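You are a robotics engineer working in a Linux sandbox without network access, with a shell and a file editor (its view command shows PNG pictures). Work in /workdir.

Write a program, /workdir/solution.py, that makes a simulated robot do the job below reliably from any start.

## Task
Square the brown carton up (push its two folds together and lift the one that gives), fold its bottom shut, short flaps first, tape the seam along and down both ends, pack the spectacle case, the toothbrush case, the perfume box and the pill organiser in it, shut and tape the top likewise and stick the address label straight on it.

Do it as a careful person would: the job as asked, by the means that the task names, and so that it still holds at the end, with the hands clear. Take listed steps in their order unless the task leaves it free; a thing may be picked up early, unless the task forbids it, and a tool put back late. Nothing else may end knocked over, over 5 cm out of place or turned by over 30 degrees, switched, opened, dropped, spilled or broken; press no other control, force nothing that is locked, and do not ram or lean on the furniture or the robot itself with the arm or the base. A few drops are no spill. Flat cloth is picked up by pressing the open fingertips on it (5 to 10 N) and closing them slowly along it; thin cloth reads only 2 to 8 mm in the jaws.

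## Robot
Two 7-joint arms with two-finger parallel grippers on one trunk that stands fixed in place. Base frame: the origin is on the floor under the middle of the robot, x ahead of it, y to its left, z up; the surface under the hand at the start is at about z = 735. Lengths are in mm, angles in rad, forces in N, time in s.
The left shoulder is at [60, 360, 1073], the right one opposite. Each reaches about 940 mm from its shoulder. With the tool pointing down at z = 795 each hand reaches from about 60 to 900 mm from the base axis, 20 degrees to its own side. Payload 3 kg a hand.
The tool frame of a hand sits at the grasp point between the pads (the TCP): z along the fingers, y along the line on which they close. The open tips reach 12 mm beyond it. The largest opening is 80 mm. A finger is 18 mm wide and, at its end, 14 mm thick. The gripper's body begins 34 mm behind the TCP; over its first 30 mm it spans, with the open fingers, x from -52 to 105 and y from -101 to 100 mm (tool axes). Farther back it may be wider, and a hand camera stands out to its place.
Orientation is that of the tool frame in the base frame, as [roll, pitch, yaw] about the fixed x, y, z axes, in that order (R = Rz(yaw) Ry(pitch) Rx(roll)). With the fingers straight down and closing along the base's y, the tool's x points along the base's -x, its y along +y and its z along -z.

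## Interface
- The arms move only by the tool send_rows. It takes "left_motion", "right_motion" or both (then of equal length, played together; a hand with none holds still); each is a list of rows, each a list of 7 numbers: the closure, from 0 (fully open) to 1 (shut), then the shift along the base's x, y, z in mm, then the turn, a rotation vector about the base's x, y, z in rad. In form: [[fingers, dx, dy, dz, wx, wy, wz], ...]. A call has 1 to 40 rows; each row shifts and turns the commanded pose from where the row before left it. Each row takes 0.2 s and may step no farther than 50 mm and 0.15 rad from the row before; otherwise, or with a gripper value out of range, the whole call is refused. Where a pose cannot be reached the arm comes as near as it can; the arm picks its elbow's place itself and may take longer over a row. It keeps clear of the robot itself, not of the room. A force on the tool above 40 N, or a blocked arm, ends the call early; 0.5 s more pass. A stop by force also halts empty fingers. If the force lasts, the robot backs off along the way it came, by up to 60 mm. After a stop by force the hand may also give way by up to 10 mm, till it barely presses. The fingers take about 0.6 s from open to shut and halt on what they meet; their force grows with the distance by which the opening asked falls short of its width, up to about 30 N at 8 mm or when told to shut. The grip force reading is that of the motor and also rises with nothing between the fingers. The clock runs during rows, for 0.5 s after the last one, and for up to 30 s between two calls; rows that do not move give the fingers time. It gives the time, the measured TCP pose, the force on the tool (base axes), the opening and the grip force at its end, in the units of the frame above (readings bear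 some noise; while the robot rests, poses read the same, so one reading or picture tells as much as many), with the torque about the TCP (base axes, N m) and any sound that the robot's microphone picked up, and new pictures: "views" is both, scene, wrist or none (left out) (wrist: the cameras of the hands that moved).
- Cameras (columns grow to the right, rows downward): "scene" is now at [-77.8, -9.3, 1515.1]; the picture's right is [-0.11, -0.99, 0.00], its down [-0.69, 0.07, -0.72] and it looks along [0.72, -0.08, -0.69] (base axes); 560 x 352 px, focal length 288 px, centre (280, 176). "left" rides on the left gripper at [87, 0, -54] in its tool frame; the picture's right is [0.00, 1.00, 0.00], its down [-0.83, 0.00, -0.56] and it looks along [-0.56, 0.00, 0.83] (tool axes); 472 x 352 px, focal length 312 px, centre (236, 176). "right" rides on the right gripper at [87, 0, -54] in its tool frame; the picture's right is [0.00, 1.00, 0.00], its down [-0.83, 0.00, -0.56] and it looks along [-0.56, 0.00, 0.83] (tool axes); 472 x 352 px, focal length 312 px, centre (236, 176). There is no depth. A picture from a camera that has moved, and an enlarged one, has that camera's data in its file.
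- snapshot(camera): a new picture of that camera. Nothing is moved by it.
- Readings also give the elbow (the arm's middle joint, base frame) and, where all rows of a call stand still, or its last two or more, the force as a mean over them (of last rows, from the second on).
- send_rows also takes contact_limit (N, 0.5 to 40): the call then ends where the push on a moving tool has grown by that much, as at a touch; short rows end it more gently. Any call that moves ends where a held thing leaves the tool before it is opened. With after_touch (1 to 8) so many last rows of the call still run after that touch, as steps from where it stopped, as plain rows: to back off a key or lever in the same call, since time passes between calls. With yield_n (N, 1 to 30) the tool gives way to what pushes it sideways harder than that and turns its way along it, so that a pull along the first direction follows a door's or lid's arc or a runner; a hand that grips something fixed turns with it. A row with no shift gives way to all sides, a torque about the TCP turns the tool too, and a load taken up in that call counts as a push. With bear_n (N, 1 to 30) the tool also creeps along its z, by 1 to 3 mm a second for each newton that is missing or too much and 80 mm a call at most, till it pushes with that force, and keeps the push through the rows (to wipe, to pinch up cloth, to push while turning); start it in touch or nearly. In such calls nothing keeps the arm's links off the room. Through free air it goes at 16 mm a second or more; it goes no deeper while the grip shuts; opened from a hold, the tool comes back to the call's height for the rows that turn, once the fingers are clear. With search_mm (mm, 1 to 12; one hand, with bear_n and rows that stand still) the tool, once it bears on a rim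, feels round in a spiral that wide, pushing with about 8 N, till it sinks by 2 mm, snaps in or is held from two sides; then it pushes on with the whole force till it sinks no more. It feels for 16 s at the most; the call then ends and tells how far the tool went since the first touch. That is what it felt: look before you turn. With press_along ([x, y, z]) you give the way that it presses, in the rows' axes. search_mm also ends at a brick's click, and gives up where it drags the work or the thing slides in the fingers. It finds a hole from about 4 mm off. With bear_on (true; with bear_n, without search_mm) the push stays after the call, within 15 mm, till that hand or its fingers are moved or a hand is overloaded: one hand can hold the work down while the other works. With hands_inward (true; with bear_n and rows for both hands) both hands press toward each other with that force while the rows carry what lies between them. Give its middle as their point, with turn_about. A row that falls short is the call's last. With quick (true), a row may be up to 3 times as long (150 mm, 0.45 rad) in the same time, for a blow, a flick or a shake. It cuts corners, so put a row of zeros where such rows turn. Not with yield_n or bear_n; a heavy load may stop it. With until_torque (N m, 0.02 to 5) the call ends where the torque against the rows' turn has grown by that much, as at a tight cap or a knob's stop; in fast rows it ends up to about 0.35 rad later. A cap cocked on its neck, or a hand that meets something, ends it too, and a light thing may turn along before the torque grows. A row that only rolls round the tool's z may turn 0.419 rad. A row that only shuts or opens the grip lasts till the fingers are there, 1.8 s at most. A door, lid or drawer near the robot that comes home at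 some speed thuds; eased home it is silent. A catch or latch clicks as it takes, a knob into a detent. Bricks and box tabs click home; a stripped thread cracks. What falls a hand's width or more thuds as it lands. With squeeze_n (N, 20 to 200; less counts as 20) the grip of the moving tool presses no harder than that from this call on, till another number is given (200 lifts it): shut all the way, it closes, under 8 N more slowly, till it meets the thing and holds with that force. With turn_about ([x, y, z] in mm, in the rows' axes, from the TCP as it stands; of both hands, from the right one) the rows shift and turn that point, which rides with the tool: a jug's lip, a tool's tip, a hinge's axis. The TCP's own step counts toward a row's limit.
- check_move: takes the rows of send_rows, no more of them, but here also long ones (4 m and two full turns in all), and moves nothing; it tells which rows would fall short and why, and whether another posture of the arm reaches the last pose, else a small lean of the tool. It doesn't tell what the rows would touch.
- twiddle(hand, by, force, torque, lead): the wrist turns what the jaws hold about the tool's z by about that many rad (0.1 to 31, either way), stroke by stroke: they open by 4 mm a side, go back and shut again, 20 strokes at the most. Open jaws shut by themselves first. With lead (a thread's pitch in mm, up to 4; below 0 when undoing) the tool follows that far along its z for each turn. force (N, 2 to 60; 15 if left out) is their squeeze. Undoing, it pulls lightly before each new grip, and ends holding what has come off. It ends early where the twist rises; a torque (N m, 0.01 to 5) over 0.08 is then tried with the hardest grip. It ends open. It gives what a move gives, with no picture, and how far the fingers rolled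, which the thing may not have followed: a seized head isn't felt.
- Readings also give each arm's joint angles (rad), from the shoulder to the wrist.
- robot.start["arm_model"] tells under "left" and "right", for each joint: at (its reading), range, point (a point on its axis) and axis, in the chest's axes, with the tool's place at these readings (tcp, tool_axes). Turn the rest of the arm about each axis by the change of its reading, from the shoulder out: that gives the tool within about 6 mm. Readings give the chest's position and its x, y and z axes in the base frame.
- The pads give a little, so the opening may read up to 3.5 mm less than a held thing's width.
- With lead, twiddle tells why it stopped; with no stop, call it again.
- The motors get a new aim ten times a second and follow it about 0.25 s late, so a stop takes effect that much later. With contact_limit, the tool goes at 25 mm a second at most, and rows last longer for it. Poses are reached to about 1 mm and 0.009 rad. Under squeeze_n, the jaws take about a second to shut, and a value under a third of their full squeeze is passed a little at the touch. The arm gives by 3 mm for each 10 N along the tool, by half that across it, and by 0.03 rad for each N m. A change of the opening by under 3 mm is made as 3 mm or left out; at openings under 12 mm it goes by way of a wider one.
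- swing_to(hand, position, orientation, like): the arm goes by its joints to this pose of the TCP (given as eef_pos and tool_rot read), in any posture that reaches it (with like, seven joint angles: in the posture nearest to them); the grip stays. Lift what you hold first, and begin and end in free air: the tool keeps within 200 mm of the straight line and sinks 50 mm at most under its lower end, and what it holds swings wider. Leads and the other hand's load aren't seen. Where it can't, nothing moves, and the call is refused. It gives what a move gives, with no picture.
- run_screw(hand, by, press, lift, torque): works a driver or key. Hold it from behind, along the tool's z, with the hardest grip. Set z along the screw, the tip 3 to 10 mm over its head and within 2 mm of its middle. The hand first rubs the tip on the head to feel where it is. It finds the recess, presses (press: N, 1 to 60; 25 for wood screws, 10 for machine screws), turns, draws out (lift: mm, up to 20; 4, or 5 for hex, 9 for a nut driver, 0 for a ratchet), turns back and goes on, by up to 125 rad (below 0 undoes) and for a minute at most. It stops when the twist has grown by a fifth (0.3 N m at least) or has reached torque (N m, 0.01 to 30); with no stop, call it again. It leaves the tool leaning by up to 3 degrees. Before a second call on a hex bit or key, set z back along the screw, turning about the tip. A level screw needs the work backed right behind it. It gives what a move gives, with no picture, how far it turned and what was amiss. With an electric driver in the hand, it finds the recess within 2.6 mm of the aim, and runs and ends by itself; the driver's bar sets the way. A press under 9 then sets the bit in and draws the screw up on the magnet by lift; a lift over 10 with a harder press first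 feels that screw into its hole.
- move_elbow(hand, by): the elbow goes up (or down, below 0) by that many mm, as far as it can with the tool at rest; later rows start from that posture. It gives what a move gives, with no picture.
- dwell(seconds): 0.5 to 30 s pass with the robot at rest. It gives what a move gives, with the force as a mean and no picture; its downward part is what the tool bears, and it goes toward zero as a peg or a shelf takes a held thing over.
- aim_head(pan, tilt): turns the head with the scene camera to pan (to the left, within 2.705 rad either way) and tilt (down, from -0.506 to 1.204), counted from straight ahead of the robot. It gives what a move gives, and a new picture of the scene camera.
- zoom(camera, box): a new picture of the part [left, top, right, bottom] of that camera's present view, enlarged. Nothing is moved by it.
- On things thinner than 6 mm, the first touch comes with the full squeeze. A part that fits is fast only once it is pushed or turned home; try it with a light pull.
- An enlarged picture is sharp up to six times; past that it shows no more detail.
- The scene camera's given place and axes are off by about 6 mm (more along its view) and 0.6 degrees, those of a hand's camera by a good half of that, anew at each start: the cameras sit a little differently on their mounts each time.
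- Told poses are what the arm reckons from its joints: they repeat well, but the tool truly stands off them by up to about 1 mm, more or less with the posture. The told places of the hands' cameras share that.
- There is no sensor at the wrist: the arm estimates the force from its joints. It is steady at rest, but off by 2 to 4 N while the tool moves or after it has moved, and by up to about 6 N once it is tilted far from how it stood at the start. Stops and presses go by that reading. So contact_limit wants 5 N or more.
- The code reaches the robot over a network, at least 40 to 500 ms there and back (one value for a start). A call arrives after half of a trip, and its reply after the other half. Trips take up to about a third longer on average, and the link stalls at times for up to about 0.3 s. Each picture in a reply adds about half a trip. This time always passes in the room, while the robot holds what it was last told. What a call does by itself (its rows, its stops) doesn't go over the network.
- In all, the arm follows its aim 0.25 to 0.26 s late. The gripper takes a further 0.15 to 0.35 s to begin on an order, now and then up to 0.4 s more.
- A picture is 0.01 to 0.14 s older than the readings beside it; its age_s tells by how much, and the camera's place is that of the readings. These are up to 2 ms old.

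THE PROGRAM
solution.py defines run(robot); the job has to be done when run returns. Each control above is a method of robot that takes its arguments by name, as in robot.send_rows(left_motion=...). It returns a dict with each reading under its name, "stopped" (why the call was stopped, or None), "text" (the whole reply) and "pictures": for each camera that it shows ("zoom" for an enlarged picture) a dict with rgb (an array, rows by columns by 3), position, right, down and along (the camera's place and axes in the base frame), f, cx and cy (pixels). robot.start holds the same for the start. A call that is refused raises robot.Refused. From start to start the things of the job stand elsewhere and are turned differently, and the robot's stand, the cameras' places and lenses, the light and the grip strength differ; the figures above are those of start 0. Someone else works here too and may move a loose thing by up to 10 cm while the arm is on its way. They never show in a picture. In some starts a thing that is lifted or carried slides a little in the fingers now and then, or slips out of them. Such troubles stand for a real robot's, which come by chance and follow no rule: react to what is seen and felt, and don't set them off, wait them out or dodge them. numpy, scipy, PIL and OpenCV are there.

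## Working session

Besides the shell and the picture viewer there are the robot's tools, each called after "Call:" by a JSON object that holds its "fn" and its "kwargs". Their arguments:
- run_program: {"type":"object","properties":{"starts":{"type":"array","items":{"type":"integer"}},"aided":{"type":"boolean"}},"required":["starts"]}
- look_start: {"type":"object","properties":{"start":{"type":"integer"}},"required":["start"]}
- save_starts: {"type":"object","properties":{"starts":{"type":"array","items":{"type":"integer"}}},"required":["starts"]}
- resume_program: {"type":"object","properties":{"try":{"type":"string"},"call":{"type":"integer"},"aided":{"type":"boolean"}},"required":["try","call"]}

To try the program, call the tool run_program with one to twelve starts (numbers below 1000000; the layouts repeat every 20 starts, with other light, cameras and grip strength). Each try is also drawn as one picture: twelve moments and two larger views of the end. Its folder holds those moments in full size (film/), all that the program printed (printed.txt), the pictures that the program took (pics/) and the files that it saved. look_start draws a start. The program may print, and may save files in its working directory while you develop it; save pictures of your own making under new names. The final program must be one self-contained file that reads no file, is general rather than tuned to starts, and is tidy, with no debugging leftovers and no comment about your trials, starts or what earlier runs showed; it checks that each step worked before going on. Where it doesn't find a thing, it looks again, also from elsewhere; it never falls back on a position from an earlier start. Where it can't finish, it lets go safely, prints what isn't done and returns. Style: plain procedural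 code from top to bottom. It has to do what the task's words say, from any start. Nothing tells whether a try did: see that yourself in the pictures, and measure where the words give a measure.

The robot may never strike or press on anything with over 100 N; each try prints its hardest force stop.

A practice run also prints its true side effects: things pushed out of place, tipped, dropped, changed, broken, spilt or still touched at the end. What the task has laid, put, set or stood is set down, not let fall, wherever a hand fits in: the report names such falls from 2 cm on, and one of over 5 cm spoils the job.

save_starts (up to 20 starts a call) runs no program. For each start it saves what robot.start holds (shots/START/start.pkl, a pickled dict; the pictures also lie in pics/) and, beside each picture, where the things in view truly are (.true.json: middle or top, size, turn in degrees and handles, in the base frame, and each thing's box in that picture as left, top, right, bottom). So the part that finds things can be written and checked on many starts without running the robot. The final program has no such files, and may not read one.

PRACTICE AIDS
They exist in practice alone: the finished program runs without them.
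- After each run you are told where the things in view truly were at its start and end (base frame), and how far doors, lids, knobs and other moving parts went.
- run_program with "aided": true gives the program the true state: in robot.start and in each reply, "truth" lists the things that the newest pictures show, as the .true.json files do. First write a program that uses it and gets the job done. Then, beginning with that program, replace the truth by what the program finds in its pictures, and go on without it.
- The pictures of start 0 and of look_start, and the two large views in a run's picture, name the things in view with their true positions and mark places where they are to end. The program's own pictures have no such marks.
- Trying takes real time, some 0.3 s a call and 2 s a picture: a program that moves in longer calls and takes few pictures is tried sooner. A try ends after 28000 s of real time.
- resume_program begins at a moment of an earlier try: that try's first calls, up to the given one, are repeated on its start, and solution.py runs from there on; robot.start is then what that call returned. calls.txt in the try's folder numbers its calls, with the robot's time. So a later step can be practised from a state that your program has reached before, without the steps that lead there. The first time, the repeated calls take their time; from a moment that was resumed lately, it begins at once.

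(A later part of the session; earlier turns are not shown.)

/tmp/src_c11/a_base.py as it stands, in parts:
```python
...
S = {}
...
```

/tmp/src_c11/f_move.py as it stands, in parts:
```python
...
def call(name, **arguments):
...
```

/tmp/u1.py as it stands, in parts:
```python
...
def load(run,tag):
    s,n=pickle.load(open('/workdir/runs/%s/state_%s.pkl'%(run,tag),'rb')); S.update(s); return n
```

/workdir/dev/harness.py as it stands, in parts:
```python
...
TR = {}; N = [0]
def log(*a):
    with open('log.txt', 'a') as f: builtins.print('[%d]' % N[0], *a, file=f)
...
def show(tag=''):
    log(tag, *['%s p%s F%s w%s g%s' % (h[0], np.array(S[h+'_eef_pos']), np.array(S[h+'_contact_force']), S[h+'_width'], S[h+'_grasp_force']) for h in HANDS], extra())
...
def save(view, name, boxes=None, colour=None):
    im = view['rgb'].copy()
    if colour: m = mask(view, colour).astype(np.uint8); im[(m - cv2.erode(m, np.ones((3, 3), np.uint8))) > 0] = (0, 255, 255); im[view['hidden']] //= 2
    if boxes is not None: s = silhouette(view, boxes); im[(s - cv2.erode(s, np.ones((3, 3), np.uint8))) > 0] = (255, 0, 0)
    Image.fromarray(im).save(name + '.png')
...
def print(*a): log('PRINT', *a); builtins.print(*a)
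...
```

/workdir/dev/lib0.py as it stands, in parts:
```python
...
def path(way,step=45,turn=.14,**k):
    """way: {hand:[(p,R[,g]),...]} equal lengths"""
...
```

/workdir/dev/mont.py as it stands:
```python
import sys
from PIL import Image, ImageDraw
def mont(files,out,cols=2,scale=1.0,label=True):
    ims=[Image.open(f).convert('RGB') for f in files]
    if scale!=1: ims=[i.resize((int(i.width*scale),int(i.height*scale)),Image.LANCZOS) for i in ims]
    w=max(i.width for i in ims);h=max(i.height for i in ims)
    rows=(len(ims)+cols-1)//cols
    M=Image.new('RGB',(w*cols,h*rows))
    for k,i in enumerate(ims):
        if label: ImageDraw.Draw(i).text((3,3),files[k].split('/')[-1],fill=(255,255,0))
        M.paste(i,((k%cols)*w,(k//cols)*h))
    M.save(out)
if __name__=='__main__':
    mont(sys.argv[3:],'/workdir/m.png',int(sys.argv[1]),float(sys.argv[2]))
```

```bash
cd /workdir; sed -n 301,600p src/h_steps.py; cat src/i_label.py src/z_run.py
```

```text
# ---------------------------------------------------------------- taping

def at_gun(place, height, closure):
    """The right hand's waypoint over the tape gun, rolled about the handle where it would not reach upright."""
    for roll in range(0, 41, 4):
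        frame = turn(UP, place[2]) @ turn(vec(1, 0, 0), roll * -np.sign(sin(place[2])))
        grasp = vec(place[0], place[1], TABLE + GUN_HEIGHT + roll / 5) + frame @ GUN_GRASP[0], frame @ GUN_GRASP[1], closure
        if in_reach('right', grasp):
            break
    return raised(grasp, height * frame[:, 2])


def pulling_places(place):
    """The places by which the tape gun is pulled nearer, till the upright hand reaches it."""
    places = [place]
    while at_gun(places[-1] + vec(8, 0, 0) * (len(places) > 1), 0, 0.)[0][2] > TABLE + GUN_HEIGHT + GUN_GRASP[0][2] + .1:
        places.append(places[-1] - vec(8, 0, 0))
    return places


def hub():
    """The pixels that the red hub of the tape roll fills in the right hand's picture."""
    red = mask(hand_view('right'), 'hub')[:240].astype(np.uint8)
    outlines = cv2.findContours(cv2.morphologyEx(red, cv2.MORPH_OPEN, np.ones((7, 7), np.uint8)), cv2.RETR_EXTERNAL, cv2.CHAIN_APPROX_SIMPLE)[0]
    filled = np.zeros_like(red)
    if outlines:
        cv2.fillConvexPoly(filled, cv2.convexHull(max(outlines, key=cv2.contourArea)), 1)
    return filled > 0


def gun_slipped():
    now = hub()
    return (now ^ S['hub']).sum() > .1 * (now | S['hub']).sum()


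def grasp_gun():
    """Grasp the tape gun near its roll, or lightly at its butt if it lies overturned."""
    def routes_to(place):
        if not S['overturned']['tape gun']:
            return {'right': [[at_gun(place, height, .38) for height in (170, 50, 0)]]}
        up = hanging_route(place, 1)
        return {'right': [[(up[0][0] + height * UP, up[0][1], .38) for height in (170, 50, -6)] + up]}

    route = approach('tape gun', routes_to)['right']
    S.setdefault('home', S['place']['tape gun'])
    go('right', route[1])
    reach({'right': route[2:3]})
    if not 16 < grip('right', 1., squeeze_n=20 if S['overturned']['tape gun'] else 200) < 36:
        raise RuntimeError('the fingers missed the tape gun')
    S['hub'], S['held']['right'] = hub(), route[2][:2]


def turn_gun_over():
    """Lift the overturned tape gun till it hangs, spin it about its length and lay it down the right way up."""
    goal = pulling_places(S['home'])[-1]
    go('right', *hanging_route(S['place']['tape gun'], 1), step=12)
    go('right', *enter('right', [hanging_route(goal, -1)[::-1]]), step=8)
    del S['held']['right']
    grip('right', .55, squeeze_n=200)
    shift('right', 170 * UP)
    note('tape gun', goal)
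    S['overturned']['tape gun'] = False


def release_gun(goal):
    del S['held']['right']
    grip('right', .62)
    grip('right', .38)
    go('right', at_gun(goal, 170, .38))
    note('tape gun', goal)
    change = locate('tape gun', 'right') - goal
    if np.linalg.norm(change[:2]) > 20 or abs(wrap(change[2], 360)) > 12 or S['overturned']['tape gun']:
        raise RuntimeError('the tape gun does not lie where it should')


def take_gun():
    """Lift the tape gun in an upright grasp, for which it may first have to be turned over or pulled nearer."""
    for _ in range(4):
        grasp_gun()
        places = pulling_places(S['place']['tape gun'])
        if S['overturned']['tape gun']:
            turn_gun_over()
        elif len(places) > 1:
            go('right', *[at_gun(place, 0, 1.) for place in places], step=5, angle=.04)
            release_gun(places[-1])
        else:
            shift('right', 10 * UP, step=3)
            return shift('right', 230 * UP, step=25)
    raise RuntimeError('the tape gun cannot be taken up')


def lay_gun_down():
    """Lay the tape gun where it was first taken; the table levels it if it has tipped in the fingers."""
    if 'right' not in S['held']:
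        take_gun()
    enter('right', [[at_gun(S['home'], height, 1.) for height in (240, 0)]])
    go('right', at_gun(S['home'], 130 if gun_slipped() else 30, 1.), step=25)
    go('right', at_gun(S['home'], -3, 1.), step=3, contact_limit=14)
    release_gun(S['home'])


def press_roller(start, toward, give):
    """Press the roller on the card, from start on, till the arm gives by so many mm. Gives the shift that this took."""
    def lag():
        (aim, wanted), (p, R) = S['aim']['right'], pose('right')
        return (aim - p + (wanted - R) @ GUN_GRASP[1].T @ (ROLLER - GUN_GRASP[0])) @ toward

    go('right', start, step=5, angle=.06)
    free = lag()
    for _ in range(6):
        missing = give - (lag() - free); S.setdefault('lags', []).append(round(float(lag()), 1))
        if missing < .7:
            break
        shift('right', toward * min(missing, give), step=3)
    return S['aim']['right'][0] - start[0]


def roll_strip():
    """Roll the tape gun over the seam and both ends while the left hand keeps the flaps down."""
    def roll(name, by, step):
        go('right', *[raised(way, by) for way in parts[name]], step=step, angle=.06)

    take_gun()
    upright, place = S['upright'], S['place']['carton']
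    parts, u = taping_routes(place, upright), heading(place[2])[0]
    enter('right', [[way for ways in parts.values() for way in ways]], like=TAPING_POSTURE)
    bear_down('left', 18)
    if gun_slipped() or go('right', *parts['come'], step=5, contact_limit=14) or gun_slipped():
        go('right', parts['come'][0], step=20)
        lay_gun_down()
        raise RuntimeError('the tape gun does not sit in the fingers as it should')
    roll('first end', press_roller(parts['first end'][0], u, 6), 4)
    roll('first edge', 0, 5)
    down = press_roller(parts['seam'][0], -UP, 4)
    roll('seam', down, 8)
    if not S['beside']:
        lift_off('left', 45 * UP)
        go('left', hold(place, upright, True, 35), hold(place, upright, True, 3), step=25)
        S['beside'] = True
    bear_down('left', 18)
    roll('rest of seam', down, 12)
    roll('second edge', 0, 6)
    roll('second end', press_roller(parts['second end'][0], -u, 6), 5)
    roll('leave', 0, 25)


def taped():
    """Whether there is tape, which is redder than the card beside it, all along the seam and well down both ends."""
    def contrast(view, line):
        across = np.arange(-60, 61, 2)
        points = np.array([[at(a, b, h) for b in across] for a, h in line])
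        colours = sample(cv2.GaussianBlur(view['rgb'], (0, 0), 1), project(view, points)[0])
        redness = np.log((colours[..., 0] + 3) / (colours[..., 2] + 3))
        return np.median(redness[:, abs(across) < 15], 1) - np.median(redness[:, abs(across) > 33], 1)

    place = S['place']['carton']
    u, w, at = carton_axes(place, S['upright'])
    contrasts = [contrast(zoom_view(place, at(0, 0, 0)[2], 220), [(a, 3) for a in range(-110, 111, 10)])]
    for hand, end in zip(HANDS, (1, -1)):
        enter(hand, [[(at(a * end, 0, h), tool(w * lean - UP, u * end), 0.)]
                     for a, h, lean in ((220, 130, 0), (200, 90, 0), (170, 60, 0), (190, 80, .45))])
        contrasts.append(contrast(hand_view(hand), [(end * (HALF_LONG + CARD), h) for h in range(-15, -46, -10)]))
        rest(hand)
    S['contrasts'] = np.concatenate(contrasts)
    return np.concatenate(contrasts).min() > .1


def tape():
    """Tape the flaps that the left hand holds shut, once more if the strip has gaps."""
    for _ in range(3):
        attempt(roll_strip, hands=['right'], tries=4)
        lift_off('left', 70 * UP + 40 * heading(S['place']['carton'][2])[1])
        attempt(lay_gun_down, hands=['right'], tries=4)
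        del S['home']
        rest('right', 'left')
        place, flaps = measure_carton(SHUT)
        if flaps.min() < 78:
            break
        if taped():
            return
        hold_seam(place)
    raise RuntimeError('the tape does not hold')


# ---------------------------------------------------------------- packing

def packing_site():
    """Where the carton can be turned over and spread open within the left arm's reach, and leaves room above the items."""
    def gap(by):
        return min(room(hands, boxes, by) + 8, room(body, palms, by), 4 * (752 - np.linalg.norm((wish + by - SHOULDER['left'])[:2])))

    near, right, left = S['table']
    wish = vec(max(675, near + 55), min((left + right) / 2 + 110, -10), 59)
    routes = [route for hand in HANDS for route in (turning_route(hand, S['place']['carton'], wish)[-4:], spreading_route(hand, wish, True))]
    hands, body = np.vstack([swept(route) for route in routes]), specks(carton(*wish, *SPREAD, upright=True))
    boxes = things('carton')
    palms = boxes + [stand([block((-52, -107, 55), (52, 107, 200))], *S['place'][name])[0] for name in ITEMS if name in S['boxes']]
    return roomiest(wish, np.arange(0, max(near + 55 - wish[0], -30) - 1, -10), range(-70, 121, 10), gap)


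def turn_over():
    """Turn the carton onto its taped bottom, between both hands."""
    place, _ = measure_carton(SHUT)
    goal = S['site'] = packing_site()
    routes = {hand: turning_route(hand, place, goal) for hand in HANDS}
    for hand, route in routes.items():
        enter(hand, [route])
    confirm(SHUT)
    for first, last, step, angle in ((1, 2, 20, .14), (2, 3, 4, .14), (3, 5, 8, .04), (5, -4, 45, .14), (-4, -3, 10, .14),
                                     (-3, -2, 3, .14), (-2, -1, 8, .14), (-1, None, 30, .14)):
        S['held'] = dict.fromkeys(HANDS * (first in (3, 5, -4, -3)))
        move({hand: route[first:last] for hand, route in routes.items()}, step, angle)
    S['upright'], S['place']['carton'] = True, goal
    S['boxes']['carton'] = carton(*goal, upright=True)
    rest()
    measure_carton(OPEN)


def spread():
    """Bend the long flaps outward, so that the hands can reach into the carton."""
    place, _ = measure_carton(OPEN)
    routes = {hand: enter(hand, [route, other_way(route)]) for hand in HANDS for route in [spreading_route(hand, place, True)]}
    confirm(OPEN)
    move(routes, 12)
    S['boxes']['carton'] = carton(*place, *SPREAD, upright=True)
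    rest()
    if measure_carton(SPREAD)[1][::2].max() > -50:
        raise RuntimeError('the long flaps do not stay out')


def drops(name, place):
    """Ways down into the carton for an item: the first two lie side by side, the others on top of them."""
    index = list(ITEMS).index(name)
    lane, lean = (38, -40)[index % 2], (15, 12)[index // 2]
    depth = (42 + (HALF_WIDE - abs(lane)) * sin(lean)) / cos(lean)
    u, w, at = carton_axes(place, True)
    ends = [tip_at(at(0, lane, -depth) - 10 * side, w * np.sign(lane) * sin(lean) - UP * cos(lean), side, 1.) for side in (u, -u)]
    return [[raised(end, 200 * UP), end] for end in ends]


def lies_inside(name, place):
    """Whether a hand's camera sees the item in the carton."""
    hand = hand_for(name)
    enter(hand, drops(name, place))
    view = hand_view(hand)
    rest(hand)
    mouth = brick(*place, (2 * HALF_LONG, 2 * HALF_WIDE, RIM[True]))
    scale = project(view, mouth[0].mean(0))[1] / view['f']
    S['inside'] = (mask(view, name) & (silhouette(view, mouth) > 0)).sum() * scale ** 2 / np.prod(ITEMS[name][0][:2]), view
    return S['inside'][0] > .2


def pack(name):
    place, _ = drag(S['site'], SPREAD, 25)
    if name not in S['boxes']:
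        if lies_inside(name, place):
            return
        locate(name)
    hand, _ = take(name)
    shift(hand, 170 * UP)
    set_down(hand, enter(hand, drops(name, place))[1])
    if not lies_inside(name, place):
        raise RuntimeError('the %s is not in the carton' % name)


# ---------------------------------------------------------------- the label

def peeling_route(place):
    """The left hand's way to the label's free end, where it pinches it, and off the feeder with it."""
    u, w = heading(place[2])
    return [tip_at(vec(place[0], place[1], TABLE + LABEL_HEIGHT + h) + u * (a - 57), u * cos(32) - UP * sin(32), -w, closure)
            for a, h, closure in ((-40, 150, .6), (-20, 3, .6), (15, 3, .6), (15, 12, .6), (0, 32, 1.), (-30, 170, 1.))]


def laying_routes(place):
    """The left hand's ways to lay the label along the near long flap, far end first, and to leave it; the right one's to pin it."""
    u, w, at = carton_axes(place, True)

    def pinch(a, h, closure):
        return tip_at(at(a, LABEL_LANE, h), -u * cos(42) - UP * sin(42), w, closure)

    lay = [pinch(a, h, 1.) for a, h in ((1, 150), (1, 92), (5, 76), (21, 58), (33, 38), (38, 20))]
    leave = [pinch(a, h, .85) for a, h in ((38, 24), (85, 26), (125, 120))]
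    pin = [tip_at(at(a, LABEL_LANE, h), u * sin(25) - UP * cos(25), -u, 1.) for a, h in ((-67, 116), (-41, 26), (-41, 9))]
    return lay, leave, pin


def take_label():
    """Peel the label off the feeder. Gives the left hand's orientation."""
    route = approach('label', lambda place: {'left': [peeling_route(place), other_way(peeling_route(place))]})['left']
    go('left', raised(route[1], 45 * UP), step=20)
    reach({'left': route[1:2]})
    go('left', route[2], step=5)
    go('left', route[3], step=2)
    grip('left', 1.)
    go('left', *route[4:], step=8)
    view = zoom_view(S['place']['label'], TABLE + LABEL_HEIGHT, 150)
    seat = (silhouette(view, label(*S['place']['label'])) > 0) & ~view['hidden']
    if (mask(view, 'paper') & seat).sum() > .5 * seat.sum():
        raise RuntimeError('the label is still on the feeder')
    return route[0][1]


def measure_label():
    """The place of the label on the carton's top."""
    def model(x, y, yaw):
        return label(x, y, yaw, RIM[True] + CARD)

    place, _ = measure_carton(SHUT)
    middle = carton_axes(place, True)[2](0, LABEL_LANE, CARD)
    views = [zoom_view(middle, middle[2], 170)]
    found, match = fit(model, search(model, [(*middle[:2], place[2])], 'paper', views)[0], (30, 30, 20), 'paper', views)
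    if match < .55:
        raise RuntimeError('the label is not on the carton')
    return found


def lay_label():
    """Lay the label on the carton; the right hand pins it while the left one draws its finger off the glue."""
    facing = take_label()
    lay, leave, pin = laying_routes(S['place']['carton'])
    if facing[2, 1] * lay[0][1][2, 1] < 0:
        lay, leave = other_way(lay), other_way(leave)
    enter('left', [lay + leave])
    enter('right', [pin])
    go('left', *lay[1:], step=6)
    go('right', pin[1], step=15)
    go('right', pin[2], step=3)
    bear_down('right', 8)
    go('left', *leave[:2], step=4)
    go('left', leave[2], step=20)
    lift_off('right', 100 * UP)
    rest()
    measure_label()


def press_label():
    """Press the label down all over with the right hand's shut fingertips."""
    def finger(a, b, h):
        return tip_at(at(a, b, top + h), -UP, -u, 1.)

    u, _, at = carton_axes(measure_label(), True)
    top = CARD
    go('right', enter('right', [[finger(0, 0, 90), finger(0, 0, 12), finger(48, 0, 0), finger(-48, 0, 0)]])[1], step=25)
    go('right', finger(0, 0, 1), step=3)
    bear_down('right', 8)
    top += (pose('right')[0] - finger(0, 0, 0)[0])[2]
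    lift_off('right', 12 * UP)
    for b, way in ((0, 1), (22, -1), (-22, 1)):
        for a in np.linspace(-48, 48, 7) * way:
            go('right', finger(a, b, 5), step=10)
            go('right', finger(a, b, -3), finger(a, b, -3), finger(a, b, 5), step=3)
    shift('right', 100 * UP)
    rest()
    if abs(wrap(measure_label()[2] - S['place']['carton'][2])) > 4:
        raise RuntimeError('the label does not lie straight')
# ---------------------------------------------------------------- the job

def begin(robot):
    S.update(robot.start, robot=robot, place={}, boxes={}, white={}, held={}, overturned={}, upright=False,
             mount={camera: np.zeros(6) for camera in ('scene',) + HANDS}, closure=dict.fromkeys(HANDS, 0.))
    S['aim'] = {hand: pose(hand) for hand in HANDS}


# What is to be done, how often it may be begun, and the step with its arguments.
STEPS = [('find the things', 2, survey), ('open the carton', 3, square_up), ('square the carton up', 2, bend_square),
         ('bend the short bottom flaps in', 2, tuck_short_flaps),
         ('fold the bottom shut', 3, fold), ('tape the bottom', 1, tape), ('turn the carton over', 2, turn_over),
         ('spread the top flaps', 2, spread), *[('pack the ' + name, 4, pack, name) for name in ITEMS],
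         ('fold the top shut', 3, fold), ('tape the top', 1, tape),
         ('lay the label on', 3, lay_label), ('press the label down straight', 2, press_label)]


def run(robot):
    begin(robot)
    for done, (_, tries, *step) in enumerate(STEPS):
        try:
            attempt(*step, tries=tries)
        except Exception as trouble:
            print('Stopping, because', trouble)
            print('Not done:', '; '.join(step[0] for step in STEPS[done:]))
            return let_go(*HANDS)
    print('The carton is packed, taped and labelled.')
```

```bash
cd /workdir; ls runs/098_start55 runs/098_start55/film; cut -c1-220 runs/098_start55/log.txt | head -70; cat dev/build.py; ls dev
```

```text
runs/098_start55:
calls.txt
f005_0.png
f024.pkl
f024_0.png
f024_1.png
f024_2.png
f026_0.png
f028_0.png
f030_0.png
f032_0.png
f034_0.png
f035_0.png
f037_0.png
f038_0.png
f042.pkl
f042_0.png
f042_1.png
f054.pkl
f054_0.png
f054_1.png
f062.pkl
f062_0.png
f062_1.png
f062_2.png
f078.pkl
f078_0.png
f079.pkl
f079_0.png
f082_0.png
f084_0.png
f085_0.png
f107_0.png
f109_0.png
f110_0.png
film
film.png
log.txt
pics
printed.txt
solution.py
state_1.pkl

runs/098_start55/film:
00_0s.png
01_11s.png
02_29s.png
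03_36s.png
04_45s.png
05_64s.png
06_84s.png
07_104s.png
08_126s.png
09_161s.png
10_183s.png
11_209s.png
[0] ## find the things
[5] flat carton  [ 735.4 -111.2    5.5] err [-16.   12.4   0.5] [0.84]
[26] spectacle case  [769.7 271.5  -8.8] err [-0.3  0.5 -0.8] [0.75, 0.75]
[28] perfume box  [840.1 163.9  65.6] err [ 0.1 -0.1 -0.4] [1.0, 1.0]
[30] toothbrush case  [ 807.4 -457.9   89.8] err [-1.6  0.1 -1.2] [1.0, 1.0]
[32] pill organiser  [ 712.4 -546.3  114.5] err [-1.6  0.7 -0.5] [1.0, 1.0]
[35] tape gun  [ 901.4 -453.1  -86.5] err [-1.6  0.9 -0.5] [0.24, 0.17, 0.23, 0.21, 0.77, 0.43, 0.26, 0.22]
[37] label  [948.1 222.4  17.6] err [ 1.1 -0.6 -0.4] [1.0, 0.99]
[37] == mark 1 t=31
[37] ## open the carton
[38] flat carton  [ 750.  -123.9    4.8] err [-1.4 -0.2 -0.2] [1.0, 1.0]
[42] toothbrush case ('right',) [ 807.5 -457.    90.7] err [-1.5  1.  -0.3] [0.76, 0.76]
[49]    send_rows stopped in row 10 (right hand): touch
[54] toothbrush case ('right',) [ 765.6 -458.2   90.3] err [-1.4  0.8  0.3] [0.77, 0.77]
[62] flat carton ('left', 'right') [ 750.2 -123.9    4.9] err [-1.2 -0.2 -0.1] [0.93, 0.93]
[79] carton [721.5 -58.3  47.9  -5.9   4.    0.   -0.9   1.5] err [-63.9 -72.4  -1.1] [0.29, 0.29] 
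[79] PRINT Trying again, because the carton does not stand as it should
[85] flat carton  [804.7 -23.9 -15.5] err [140.5 -30.8  25.5] [0.44, 0.45, 0.37, 0.67]
[87]    swing_to stopped (left hand): the force on the tool passed its limit at 60 N (the readings are from after the stop); the commanded pose is now the measured one
[87] PRINT Trying again, because a swing was stopped: stopped (left hand): the force on the tool passed its limit at 60 N (the readings are from after the stop); the commanded pose is now the measured one
[94]    swing_to stopped (left hand): the force on the tool passed its limit at 58 N (the readings are from after the stop); the commanded pose is now the measured one
[94] PRINT Trying again, because a swing was stopped: stopped (left hand): the force on the tool passed its limit at 58 N (the readings are from after the stop); the commanded pose is now the measured one
[101]    swing_to stopped (left hand): the force on the tool passed its limit at 64 N (the readings are from after the stop); the commanded pose is now the measured one
[101] PRINT Trying again, because a swing was stopped: stopped (left hand): the force on the tool passed its limit at 64 N (the readings are from after the stop); the commanded pose is now the measured one
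[110] flat carton  [808.7 -24.8 -15.7] err [142.5 -31.7  25.3] [0.49, 0.45, 0.37, 0.68]
[112]    swing_to stopped (left hand): the force on the tool passed its limit at 60 N (the readings are from after the stop); the commanded pose is now the measured one
[112] PRINT Trying again, because a swing was stopped: stopped (left hand): the force on the tool passed its limit at 60 N (the readings are from after the stop); the commanded pose is now the measured one
[119]    swing_to stopped (left hand): the force on the tool passed its limit at 63 N (the readings are from after the stop); the commanded pose is now the measured one
[119] PRINT Trying again, because a swing was stopped: stopped (left hand): the force on the tool passed its limit at 63 N (the readings are from after the stop); the commanded pose is now the measured one
[126]    swing_to stopped (left hand): the force on the tool passed its limit at 60 N (the readings are from after the stop); the commanded pose is now the measured one
[126] FAILED RuntimeError('a swing was stopped: stopped (left hand): the force on the tool passed its limit at 60 N (the readings are from after the stop); the commanded pose is now the measured one') [('attempt', 937), 
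[126]  l p[841.5 165.5 961.7] F[-0.1  1.6  6. ] w43.9 g0.3 r p[ 433.6 -360.4 1329.9] F[-1.3 -0.9  0.8] w44.6 g0.0 stopped (left hand): the force on the tool passed its limit at 60 N (the readings are from after the stop)
"""build.py [final] | [run folder prefix or -] [state tag] [first] [last] [extra files]"""
import sys,glob,base64,pickle
src=''.join(open(f).read() for f in sorted(glob.glob('/workdir/src/?_*.py'))); a=sys.argv[1:]
if a[0]!='final':
    res=None
    if a[0]!='-':
        d=sorted(glob.glob('/workdir/runs/%s*'%a[0]))[0]; b=open('%s/state_%s.pkl'%(d,a[1]),'rb').read(); res=base64.b64encode(b).decode(); print('resume',d.split('/')[-1],'call',pickle.loads(b)[1])
    src+='\nRESUME=%r\nFIRST,LAST=%s,%s\n'%(res,a[2],a[3])+open('/workdir/dev/harness.py').read()+''.join(open(f).read() for f in a[4:])
compile(src,'solution.py','exec'); open('/workdir/solution.py','w').write(src)
L.py
L2.py
P.py
build.py
c1.py
e1.py
e10.py
e11.py
e12.py
e13.py
e14.py
e15.py
e16.py
e17.py
e18.py
e19.py
e2.py
e20.py
e21.py
e22.py
e23.py
e24.py
e25.py
e26.py
e27.py
e28.py
e29.py
e3.py
e30.py
e31.py
e32.py
e33.py
e34.py
e35.py
e36.py
e37.py
e38.py
e39.py
e4.py
e40.py
e41.py
e42.py
e43.py
e44.py
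e5.py
e6.py
e7.py
e8.py
e9.py
ed.py
f.sh
fake.py
g1.py
g2.py
g3.py
g4.py
g5.py
harness.py
kin.py
last.sh
lay.py
lg.sh
lib0.py
lib1.py
lib2.py
lib3.py
lib4.py
lib5.py
lib6.py
mk.sh
mont.py
r1.py
vt.py
```

View /workdir/runs/098_start55/film.png

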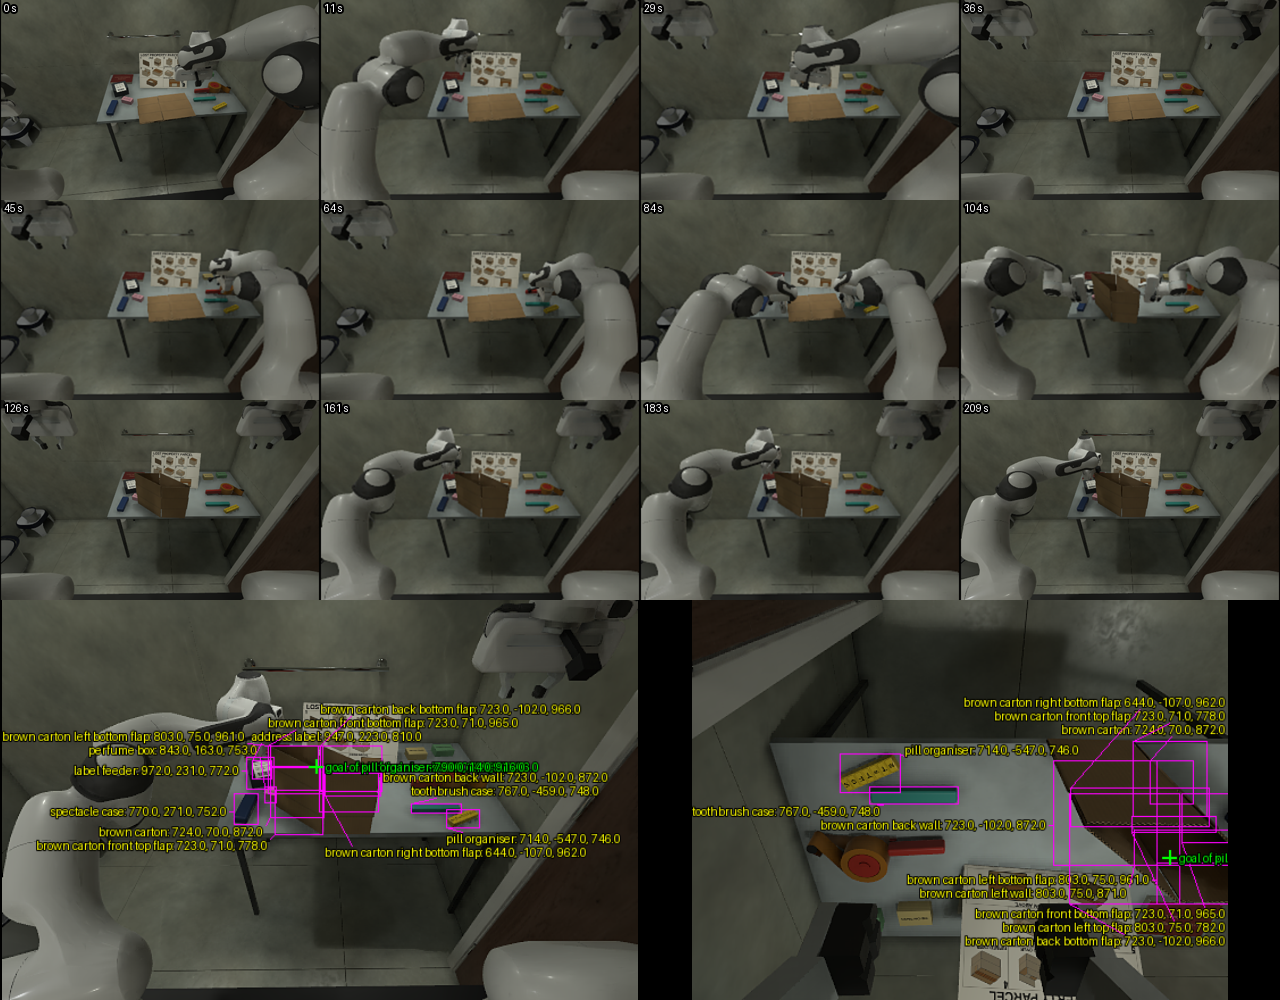

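```bash
cd /workdir; cat dev/harness.py; cat dev/f.sh; cat dev/lg.sh; sed -n 60,80p runs/098_start55/calls.txt | cut -c1-200; sed -n 1,3p runs/098_start55/printed.txt | cut -c1-200
```

```text
# ---- dev harness
import pickle, base64, builtins, traceback, time
from PIL import Image
np.set_printoptions(precision=1, suppress=True, linewidth=200)
TR = {}; N = [0]
def log(*a):
    with open('log.txt', 'a') as f: builtins.print('[%d]' % N[0], *a, file=f)
_call = call
def extra():
    return ' | '.join(l for l in S['text'].split('\n') if not any(l.startswith(k) for k in('time_s','left_','right_','chest','head pan','pictures','stops so')) and 'joints allow' not in l).replace('the force on the tool changed by as much as was asked','touch').replace("; the commanded pose now lies on the row's line, as far along as the tool got",'')[:170]
def call(name, **k):
    N[0] += 1
    r = _call(name, **k); t = r.get('truth')
    if t:
        t = t['things'] if isinstance(t, dict) else t
        TR.update({x['name']: x for x in t}); S['seen'] = [x['name'] for x in t]
    if name in ('send_rows', 'swing_to') and (r.get('stopped') or 'reach' in r['text'] or 'thud' in r['text'] or 'crack' in r['text']): log('  ', name, extra())
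    return r
def show(tag=''):
    log(tag, *['%s p%s F%s w%s g%s' % (h[0], np.array(S[h+'_eef_pos']), np.array(S[h+'_contact_force']), S[h+'_width'], S[h+'_grasp_force']) for h in HANDS], extra())
def true_place(name):
    try:
        if name in ITEMS: t = TR[name]; return vec(*t['centre'][:2], t['yaw'])
        if name == 'tape gun': t = TR['red tape gun']; return vec(*t['handles'][0][:2], t['yaw'])
        if name == 'label': t = TR['address label']; return vec(*t['centre'][:2], t['yaw'] + 90)
        c = TR['brown carton']
        if name == 'flat carton': return vec(*(vec(*c['centre'][:2]) + 85 * heading(c['yaw'])[0][:2]), c['yaw'] + 90)
        return vec(*(vec(*c['centre']) - (1 if c['centre'][2] < 830 else -1) * 86.75 * np.cross(UP, heading(c['yaw'])[0]))[:2], c['yaw'])
    except KeyError: return None
def err(name, p):
    t = true_place(name)
    return '' if t is None else 'err %s' % vec(*(p - t)[:2], wrap(p[2] - t[2]))
def true_flaps():
    k = 't' if S['upright'] else 'b'
    return ' '.join(n.split()[2][:2] + '=%g' % t['now'] for n, t in sorted(TR.items()) if 'now' in t and n in S.get('seen', ()) and n.split()[3][0] == k)
def save(view, name, boxes=None, colour=None):
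    im = view['rgb'].copy()
    if colour: m = mask(view, colour).astype(np.uint8); im[(m - cv2.erode(m, np.ones((3, 3), np.uint8))) > 0] = (0, 255, 255); im[view['hidden']] //= 2
    if boxes is not None: s = silhouette(view, boxes); im[(s - cv2.erode(s, np.ones((3, 3), np.uint8))) > 0] = (255, 0, 0)
    Image.fromarray(im).save(name + '.png')
_fit = fit
def fit(model, guess, spread, colour, views, *a):
    v, m = _fit(model, guess, spread, colour, views, *a); S['fit'] = (v, m)
    S.setdefault('fits', []).append(round(float(m), 2))
    for i, view in enumerate(views[:3]): save(view, 'f%03d_%d' % (N[0], i), model(*v), colour)
    if len(a) > 1 or len(guess) > 3 or len(views) > 1: pickle.dump(dict(views=[{k: x for k, x in w.items() if k not in COLOURS} for w in views], S=state(), TR=dict(TR), guess=guess), open('f%03d.pkl' % N[0], 'wb'))
    return v, m
_locate = locate
def locate(name, *hands):
    S['fits'] = []; p = _locate(name, *hands); log(name, hands or '', p, err(name, p), S['fits']); return p
_measure = measure_carton
def measure_carton(flaps, *hands):
    S['fits'] = []
    try: return _measure(flaps, *hands)
    finally: v = S['fit'][0]; log('carton', v, err('carton', v[:3]), S['fits'], true_flaps())
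_hub = hub
def hub():
    h = _hub(); t = TR.get('red tape gun'); o = ''
    if t and 'red tape gun' in S['seen']:
        p, R = pose('right'); G = GUN_GRASP[1] @ R.T; H = G @ (vec(*t['handles'][0]) - p); D = G @ (vec(*t['centre']) - t['handles'][0]); o = 'true tcp %s dir %s' % (-H, D)
    b = S.get('hub', h); log('hub', h.sum(), '%.3f' % ((h ^ b).sum() / max((h | b).sum(), 1)), o, 'grip', S['right_grasp_force'], 'F', S['right_contact_force']); return h
_ml = measure_label
def measure_label():
    S['fits'] = []
    try: return _ml()
    finally: t = TR.get('address label', {}); log('label on', S['fit'][0], err('label', S['fit'][0]), S['fits'], t.get('tilt'), t.get('foot_top_z'))
_plan = plan
def plan(hand, routes, *a, **k):
    r = _plan(hand, routes, *a, **k)
    if r[0] > 25 and S.get('verbose'): log('   plan', hand, '%.1f' % r[0], r[1])
    return r
def print(*a): log('PRINT', *a); builtins.print(*a)
_taped = taped
def taped():
    r = _taped(); log('taped', r, '%.2f' % S['contrasts'].min() if r and S['contrasts'].min() > .2 else (100 * S.pop('contrasts')).astype(int).tolist()); return r
_inside = lies_inside
def lies_inside(name, place):
    r = _inside(name, place); share, view = S.pop('inside'); log('inside', name, '%.2f' % share); save(view, 'in%03d' % N[0], None, name); return r
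_press = press_roller
def press_roller(*a):
    n = N[0]; r = _press(*a); log('press %.1f in %d' % (r @ a[1], N[0] - n), S.pop('lags'), 'F', S['right_contact_force']); return r
_move = move
def move(routes, *a, **k):
    r = _move(routes, *a, **k)
    for h in routes:
        miss = S[h + '_eef_pos'] - S['aim'][h][0]
        if np.linalg.norm(miss) > 9: log('   MISS', h, miss, 'F', S[h + '_contact_force'], S[h + '_joint angles'])
    if S.get('verbose'): show(' '.join('%s=%g' % (n.split()[2][:2], t['now']) for n, t in TR.items() if 'wall' in n and n in S['seen']))
    return r
def state():
    return {k: ({a: b for a, b in v.items() if a in ('position', 'axes', 'f', 'cx', 'cy', 'camera')} | {'rgb': v['rgb'].shape} if k == 'head' else v) for k, v in S.items() if k not in ('robot', 'pictures', 'truth', 'text', 'fit', 'fits')}
def mark(tag):
    pickle.dump((state(), N[0]), open('state_%s.pkl' % tag, 'wb')); log('== mark', tag, 't=%d' % S['time_s'])
def restore(robot):
    begin(robot)
    if RESUME:
        s, N[0] = pickle.loads(base64.b64decode(RESUME)); S.update(s); S['head']['rgb'] = np.zeros(S['head']['rgb'], np.uint8); S['text'] = ''
def run(robot):
    restore(robot)
    try:
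        for i, step in list(enumerate(STEPS))[FIRST:LAST]:
            log('##', step[0]); attempt(*step[2:], tries=step[1]); mark(i + 1)
        if 'extra_step' in globals(): extra_step()
    except Exception as e: log('FAILED',repr(e),[(f.name,f.lineno) for f in traceback.extract_tb(e.__traceback__)][1:]); show()
f () 
{ 
    awk -v a=$2 -v b=$3 '{n=substr($1,2)+0; if(n>=a&&n<=b)print}' runs/$1/log.txt | cut -c1-230 | sed 's/  */ /g'
}
#!/bin/bash
for d in $(ls -d /workdir/runs/$(basename $(ls -d /workdir/runs/[0-9]* | tail -1) | cut -c1-3)*); do echo "=== $(basename $d)"; cut -c1-260 $d/log.txt | sed 's/ w0.0 g[12].\..//g; s/  */ /g; s/\[ /[/g' | grep -E "${1:-.}"; grep -A12 Traceback $d/printed.txt | tail -6; done
60 79.0 s zoom
61 79.3 s snapshot
62 79.6 s snapshot
63 81.6 s send_rows
64 84.2 s send_rows
65 85.3 s send_rows
66 86.8 s send_rows
67 89.9 s send_rows
68 91.8 s send_rows
69 95.7 s send_rows
70 98.8 s send_rows
71 103.5 s send_rows
72 107.0 s send_rows
73 108.7 s send_rows
74 113.4 s send_rows
75 115.2 s send_rows
76 118.3 s swing_to
77 121.7 s swing_to
78 121.9 s zoom
79 122.7 s zoom
80 124.1 s send_rows
Trying again, because the carton does not stand as it should
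Trying again, because a swing was stopped: stopped (left hand): the force on the tool passed its limit at 60 N (the readings are from after the stop); the commanded pose is now the measured one
Trying again, because a swing was stopped: stopped (left hand): the force on the tool passed its limit at 58 N (the readings are from after the stop); the commanded pose is now the measured one
```

```bash
cd /workdir; ls runs/091_start55/film; python3 dev/mont.py 2 1 runs/098_start55/film/07_104s.png runs/098_start55/film/08_126s.png runs/098_start55/f078_0.png runs/098_start55/f079_0.png; . dev/f.sh; f 091_start55 37 100; python3 - <<'E'
import pickle
for f in ('f062','f078'):
    d=pickle.load(open('/workdir/runs/098_start55/%s.pkl'%f,'rb'))
    print(f, d['S']['table'], d['S'].get('site'))
    for k,t in d['TR'].items():
        if 'carton' in k: print(k,{a:b for a,b in t.items() if a in('centre','yaw','now','tilt','size')})
E
```

```text
00_0s.png
01_34s.png
02_49s.png
03_101s.png
04_151s.png
05_244s.png
06_341s.png
07_504s.png
08_592s.png
09_736s.png
10_867s.png
11_1049s.png
[37] flat carton [ 750.1 -124. 4.8] err [-1.3 -0.3 -0.2] [1.0, 1.0]
[41] toothbrush case ('right',) [ 807.3 -457.3 90.7] err [-1.7 0.7 -0.3] [0.76, 0.76]
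[48] send_rows stopped in row 10 (right hand): touch
[53] toothbrush case ('right',) [ 766.4 -458.7 90.5] err [-1.6 0.3 0.5] [0.77, 0.77]
[61] flat carton ('left', 'right') [ 750.4 -124. 4.9] err [-1. -0.3 -0.1] [0.94, 0.94]
[77] carton [732.3 -26.8 64.7 -2.7 -0.2 -1.9 -0.7 -1.6] err [ 0.7 0.9 -0.3] [0.94] 
[77] == mark 2 t=118
[77] ## square the carton up
[78] carton [732.2 -26.8 64.8 -2.8 -0.2 -1.9 -0.6 -1.5] err [ 0.6 0.9 -0.2] [0.94] 
[78] == mark 3 t=118
[78] ## bend the short bottom flaps in
[79] carton [732.3 -26.7 64.7 -2.7 -0.2 -1.9 -0.7 -1.5] err [ 0.7 0.9 -0.3] [0.94] 
[84] carton [731.8 -26.6 64.5 -2.3 -0.2 -1.8 -1.4 -1.7] err [ 0.2 1. -0.5] [0.97] ba=0 fr=-0 le=0 ri=-0
[88] carton [729.7 -33.8 65. -2.3 61.7 -0. 60. 1.2] err [-1.5 -3.5 -1. ] [0.9] 
[88] == mark 4 t=150
[88] ## fold the bottom shut
[89] carton [729.5 -33.8 64.9 -2.7 63.3 -0. 60. 1.1] err [-1.7 -3.5 -1.1] [0.9] 
[92] carton [729.8 -33.8 65.2 -2.5 61.2 0. 60. 1.2] err [-1.4 -3.5 -0.8] [0.93] ba=-0.1 fr=0 le=60.5 ri=55.7
[99] carton [735.2 -26.2 129.2 -1.1 60. -0.2 62.9 3.5] err [ 1.8 -3.8 0.2] [0.91] 
f062 (np.float64(644.0), np.float64(-736.0), np.float64(372.0)) [734. -25.  64.]
brown carton inside {'size': [228.0, 158.0], 'yaw': -85.0}
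brown carton back bottom flap {'centre': [665.0, -216.0, 747.0], 'now': 0.0}
brown carton back wall {'centre': [759.0, -208.0, 747.0], 'now': 178.0}
brown carton front bottom flap {'centre': [650.0, -47.0, 737.0], 'now': 0.0}
brown carton left bottom flap {'centre': [651.0, -12.0, 744.0], 'now': 0.0}
brown carton back top flap {'centre': [852.0, -200.0, 747.0], 'now': 0.0}
brown carton left wall {'centre': [741.0, -4.0, 744.0], 'now': 2.0}
brown carton front top flap {'centre': [837.0, -31.0, 737.0], 'now': 0.0}
brown carton {'centre': [744.0, -39.0, 737.0], 'size': [240.0, 101.0, 4.0], 'yaw': -85.0, 'tilt': 0}
brown carton left top flap {'centre': [830.0, 4.0, 744.0], 'now': 0.0}
brown carton right bottom flap {'centre': [672.0, -251.0, 740.0], 'now': -0.0}
brown carton right wall {'centre': [762.0, -243.0, 740.0], 'now': 2.0}
brown carton right top flap {'centre': [851.0, -235.0, 740.0], 'now': -0.0}
f078 (np.float64(644.0), np.float64(-736.0), np.float64(372.0)) [734. -25.  64.]
brown carton inside {'size': [228.0, 158.0], 'yaw': -131.0}
brown carton back bottom flap {'centre': [717.0, -101.0, 965.0], 'now': -0.0}
brown carton back wall {'centre': [717.0, -101.0, 871.0], 'now': 140.4}
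brown carton front bottom flap {'centre': [720.0, 71.0, 965.0], 'now': 0.1}
brown carton left bottom flap {'centre': [800.0, 75.0, 961.0], 'now': -0.0}
brown carton back top flap {'centre': [717.0, -101.0, 778.0], 'now': 1.0}
brown carton left wall {'centre': [800.0, 75.0, 871.0], 'now': 39.6}
brown carton front top flap {'centre': [720.0, 71.0, 778.0], 'now': -0.2}
brown carton {'centre': [720.0, 71.0, 871.0], 'size': [240.0, 101.0, 4.0], 'yaw': -131.0, 'tilt': 90}
brown carton left top flap {'centre': [800.0, 75.0, 782.0], 'now': 0.1}
brown carton right bottom flap {'centre': [637.0, -105.0, 961.0], 'now': 0.0}
brown carton right wall {'centre': [637.0, -105.0, 871.0], 'now': 39.6}
brown carton right top flap {'centre': [637.0, -105.0, 782.0], 'now': -0.1}
```

View /workdir/m.png

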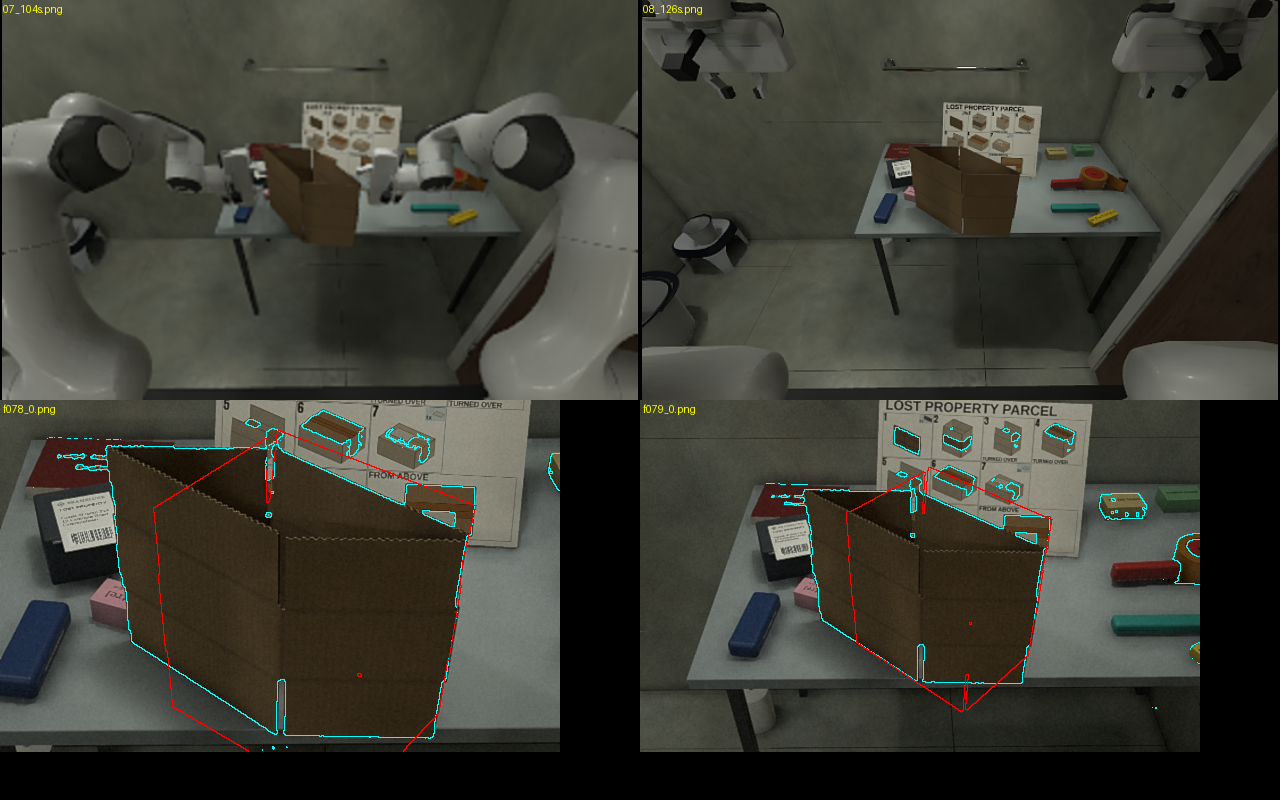

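```bash
cd /workdir; python3 - <<'E'
import glob,re,os
tot=0;bad=[]
for d in sorted(glob.glob('runs/0[5-9]*')):
    f=d+'/log.txt'
    if not os.path.exists(f): continue
    L=open(f).read().split('\n')
    i=[k for k,l in enumerate(L) if '## open the carton' in l or '## square the carton' in l or '## square_up' in l]
    if not i: continue
    seg=[]
    for l in L[i[0]+1:]:
        if '== mark' in l or '##' in l: break
        seg.append(l)
    c=[l for l in seg if re.match(r'\[\d+\] carton ',l)]
    pr=[l[:110] for l in seg if 'PRINT' in l or 'FAILED' in l]
    tot+=1
    sh=[re.sub(' +',' ',x.split('[')[2].split(']')[0]).split()[-1] for x in c]
    print(d[5:],sh,pr[:1],end=' ; ' if not pr else '\n')
print(tot)
E
```

```text
072_start0 ['-2.8'] [] ; 073_start0 ['-2.7'] [] ; 081_start0 ['9.7'] [] ; 081_start1 ['1.1'] [] ; 082_start0 ['-3.8'] [] ; 083_start0 ['9.8', '9.7', '1.5'] [] ; 085_start1 ['-2.'] [] ; 085_start2 ['-2.5'] [] ; 085_start3 ['-3.'] ['[43] PRINT Trying again, because something is in the way of the fingers']
088_start1 ['-1.7'] [] ; 088_start2 ['-3.5'] ['[43] PRINT Trying again, because something is in the way of the fingers']
088_start3 ['-2.'] [] ; 089_start12 ['-2.7'] [] ; 089_start13 ['-1.4'] [] ; 089_start15 ['-3.3'] [] ; 089_start6 ['-3.1'] [] ; 091_start40 ['-2.7'] [] ; 091_start44 ['-2.'] [] ; 091_start45 ['-3.7'] [] ; 091_start47 ['8.1'] [] ; 091_start48 ['-2.3'] [] ; 091_start55 ['-1.6'] [] ; 093_start49 ['-3.9'] [] ; 093_start50 ['13.5'] [] ; 093_start51 ['-2.5'] [] ; 093_start54 ['1.8'] [] ; 093_start56 ['-3.2'] [] ; 093_start57 ['-3.1'] [] ; 093_start58 ['-3.3'] [] ; 093_start59 ['2.1'] [] ; 098_start40 ['-3.2'] [] ; 098_start51 ['0.5'] [] ; 098_start55 ['1.5'] ['[79] PRINT Trying again, because the carton does not stand as it should']
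098_start56 ['-2.8'] [] ; 34
```

```bash
cd /workdir; cat > dev/g6.py <<'E'

def extra_step():
    S['white'] = {}
    for k in range(1):
        r = call('send_rows', left_motion=[[.45,0,0,0,0,0,0]], right_motion=[[.45,0,0,0,0,0,0]], views='both')
        show(' '.join('%s=%s %s' % (n, t.get('now'), t.get('centre')) for n, t in TR.items() if 'wall' in n or n == 'brown carton'))
        for c, p in r['pictures'].items(): Image.fromarray(p['rgb']).save('v_%s.png' % c)
E
python3 dev/build.py - - 0 0 dev/g6.py
```

```text
(no output)
```

Call:
{"fn": "resume_program", "kwargs": {"try": "098_start55", "call": 70, "aided": true}}

```text
start 55: the program ran to its end; ended at 100 s after 1 calls; force stops 0; side effects: lp carton is still touched; lp carton right is still touched; lp carton left is still touched; picture: runs/099_start55/film.png
truly, at the start (base frame, mm): spectacle case middle [770.0, 271.0, 752.0], turned 172.0 degrees; brown carton inside top [699.0, -43.0, 823.0], turned -85.0 degrees; toothbrush case middle [809.0, -458.0, 748.0], turned -89.0 degrees; perfume box middle [840.0, 164.0, 753.0], turned 66.0 degrees; pill organiser middle [714.0, -547.0, 746.0], turned -65.0 degrees; address label middle [947.0, 223.0, 810.0], turned -72.0 degrees; brown carton back bottom flap middle [665.0, -216.0, 747.0], turned to 0.0 degrees (shut 90.0, open 0.0); brown carton back wall middle [759.0, -208.0, 747.0], turned to 178.0 degrees (shut 90.0, open 0.0); brown carton front bottom flap middle [650.0, -47.0, 737.0], turned to 0.0 degrees (shut 90.0, open 0.0); brown carton left bottom flap middle [651.0, -12.0, 744.0], turned to 0.0 degrees (shut 90.0, open 0.0); brown carton back top flap middle [852.0, -200.0, 747.0], turned to 0.0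 degrees (shut 90.0, open 0.0); brown carton left wall middle [741.0, -4.0, 744.0], turned to 2.0 degrees (shut 90.0, open 0.0); brown carton front top flap middle [837.0, -31.0, 737.0], turned to 0.0 degrees (shut 90.0, open 0.0)
truly, at the end (base frame, mm): brown carton middle [688.0, 69.0, 877.0], turned -94.0 degrees; spectacle case middle [770.0, 271.0, 752.0], turned 172.0 degrees; brown carton inside top [650.0, 18.0, 951.0], turned -94.0 degrees; toothbrush case middle [767.0, -459.0, 748.0], turned -90.0 degrees; pill organiser middle [714.0, -547.0, 746.0], turned -65.0 degrees; address label middle [947.0, 223.0, 810.0], turned -72.0 degrees; brown carton right wall middle [688.0, -83.0, 874.0], turned to 87.9 degrees (shut 90.0, open 0.0); brown carton left wall middle [701.0, 114.0, 1016.0], turned to 87.9 degrees (shut 90.0, open 0.0); brown carton right bottom flap middle [598.0, -83.0, 883.0], turned to -0.0 degrees (shut 90.0, open 0.0); brown carton left bottom flap middle [612.0, 114.0, 1025.0], turned to 0.0 degrees (shut 90.0, open 0.0); brown carton back wall middle [701.0, -38.0, 1013.0], turned to 92.1 degrees (shut 90.0, open 0.0); brown carton right top flap middle [777.0, -83.0, 866.0], turned to -0.0 degrees (shut 90.0, open 0.0); brown carton front bottom flap middle [595.0, 69.0, 886.0], turned to 0.0 degrees (shut 90.0, open 0.0); brown carton left top flap middle [791.0, 114.0, 1008.0], turned to 0.0 degrees (shut 90.0, open 0.0); brown carton back bottom flap middle [608.0, -38.0, 1022.0], turned to 0.0 degrees (shut 90.0, open 0.0); brown carton front top flap middle [781.0, 69.0, 868.0], turned to 0.1 degrees (shut 90.0, open 0.0)
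truly, parts that move: brown carton back bottom flap turns from 90 (shut) to 0 (open) degrees: 0 at the start, 0 to 0 on the way, 0 at the end; brown carton back wall turns from 90 (shut) to 0 (open) degrees: 178 at the start, 92 to 178 on the way, 92.1 at the end; brown carton front bottom flap turns from 90 (shut) to 0 (open) degrees: 0 at the start, 0 to 0 on the way, 0 at the end; brown carton left bottom flap turns from 90 (shut) to 0 (open) degrees: 0 at the start, 0 to 0 on the way, 0 at the end; brown carton back top flap turns from 90 (shut) to 0 (open) degrees: 0 at the start, 0 to 0 on the way, 0 at the end; brown carton left wall turns from 90 (shut) to 0 (open) degrees: 2 at the start, 2 to 88 on the way, 87.9 at the end; brown carton front top flap turns from 90 (shut) to 0 (open) degrees: 0 at the start, 0 to 0.1 on the way, 0.1 at the end; brown carton left top flap turns from 90 (shut) to 0 (open) degrees: 0 at the start, 0 to 0 on the way, 0 at the end
```

```bash
cd /workdir; cat runs/099_start55/log.txt | cut -c1-250; python3 dev/mont.py 3 .9 runs/099_start55/v_*.png; ls runs/099_start55 runs/099_start55/film
```

```text
[1] brown carton=None [688.0, 69.0, 877.0] brown carton right wall=87.9 [688.0, -83.0, 874.0] brown carton left wall=87.9 [701.0, 114.0, 1016.0] brown carton back wall=92.1 [701.0, -38.0, 1013.0] l p[672.5 178.7 941.1] F[-0.6  1.5  0.9] w43.9 g0.4 r 
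runs/099_start55:
calls.txt
film
film.png
log.txt
pics
printed.txt
solution.py
v_left.png
v_right.png
v_scene.png

runs/099_start55/film:
00_0s.png
01_11s.png
02_16s.png
03_29s.png
04_40s.png
05_45s.png
06_59s.png
07_64s.png
08_77s.png
09_90s.png
10_96s.png
11_100s.png
```

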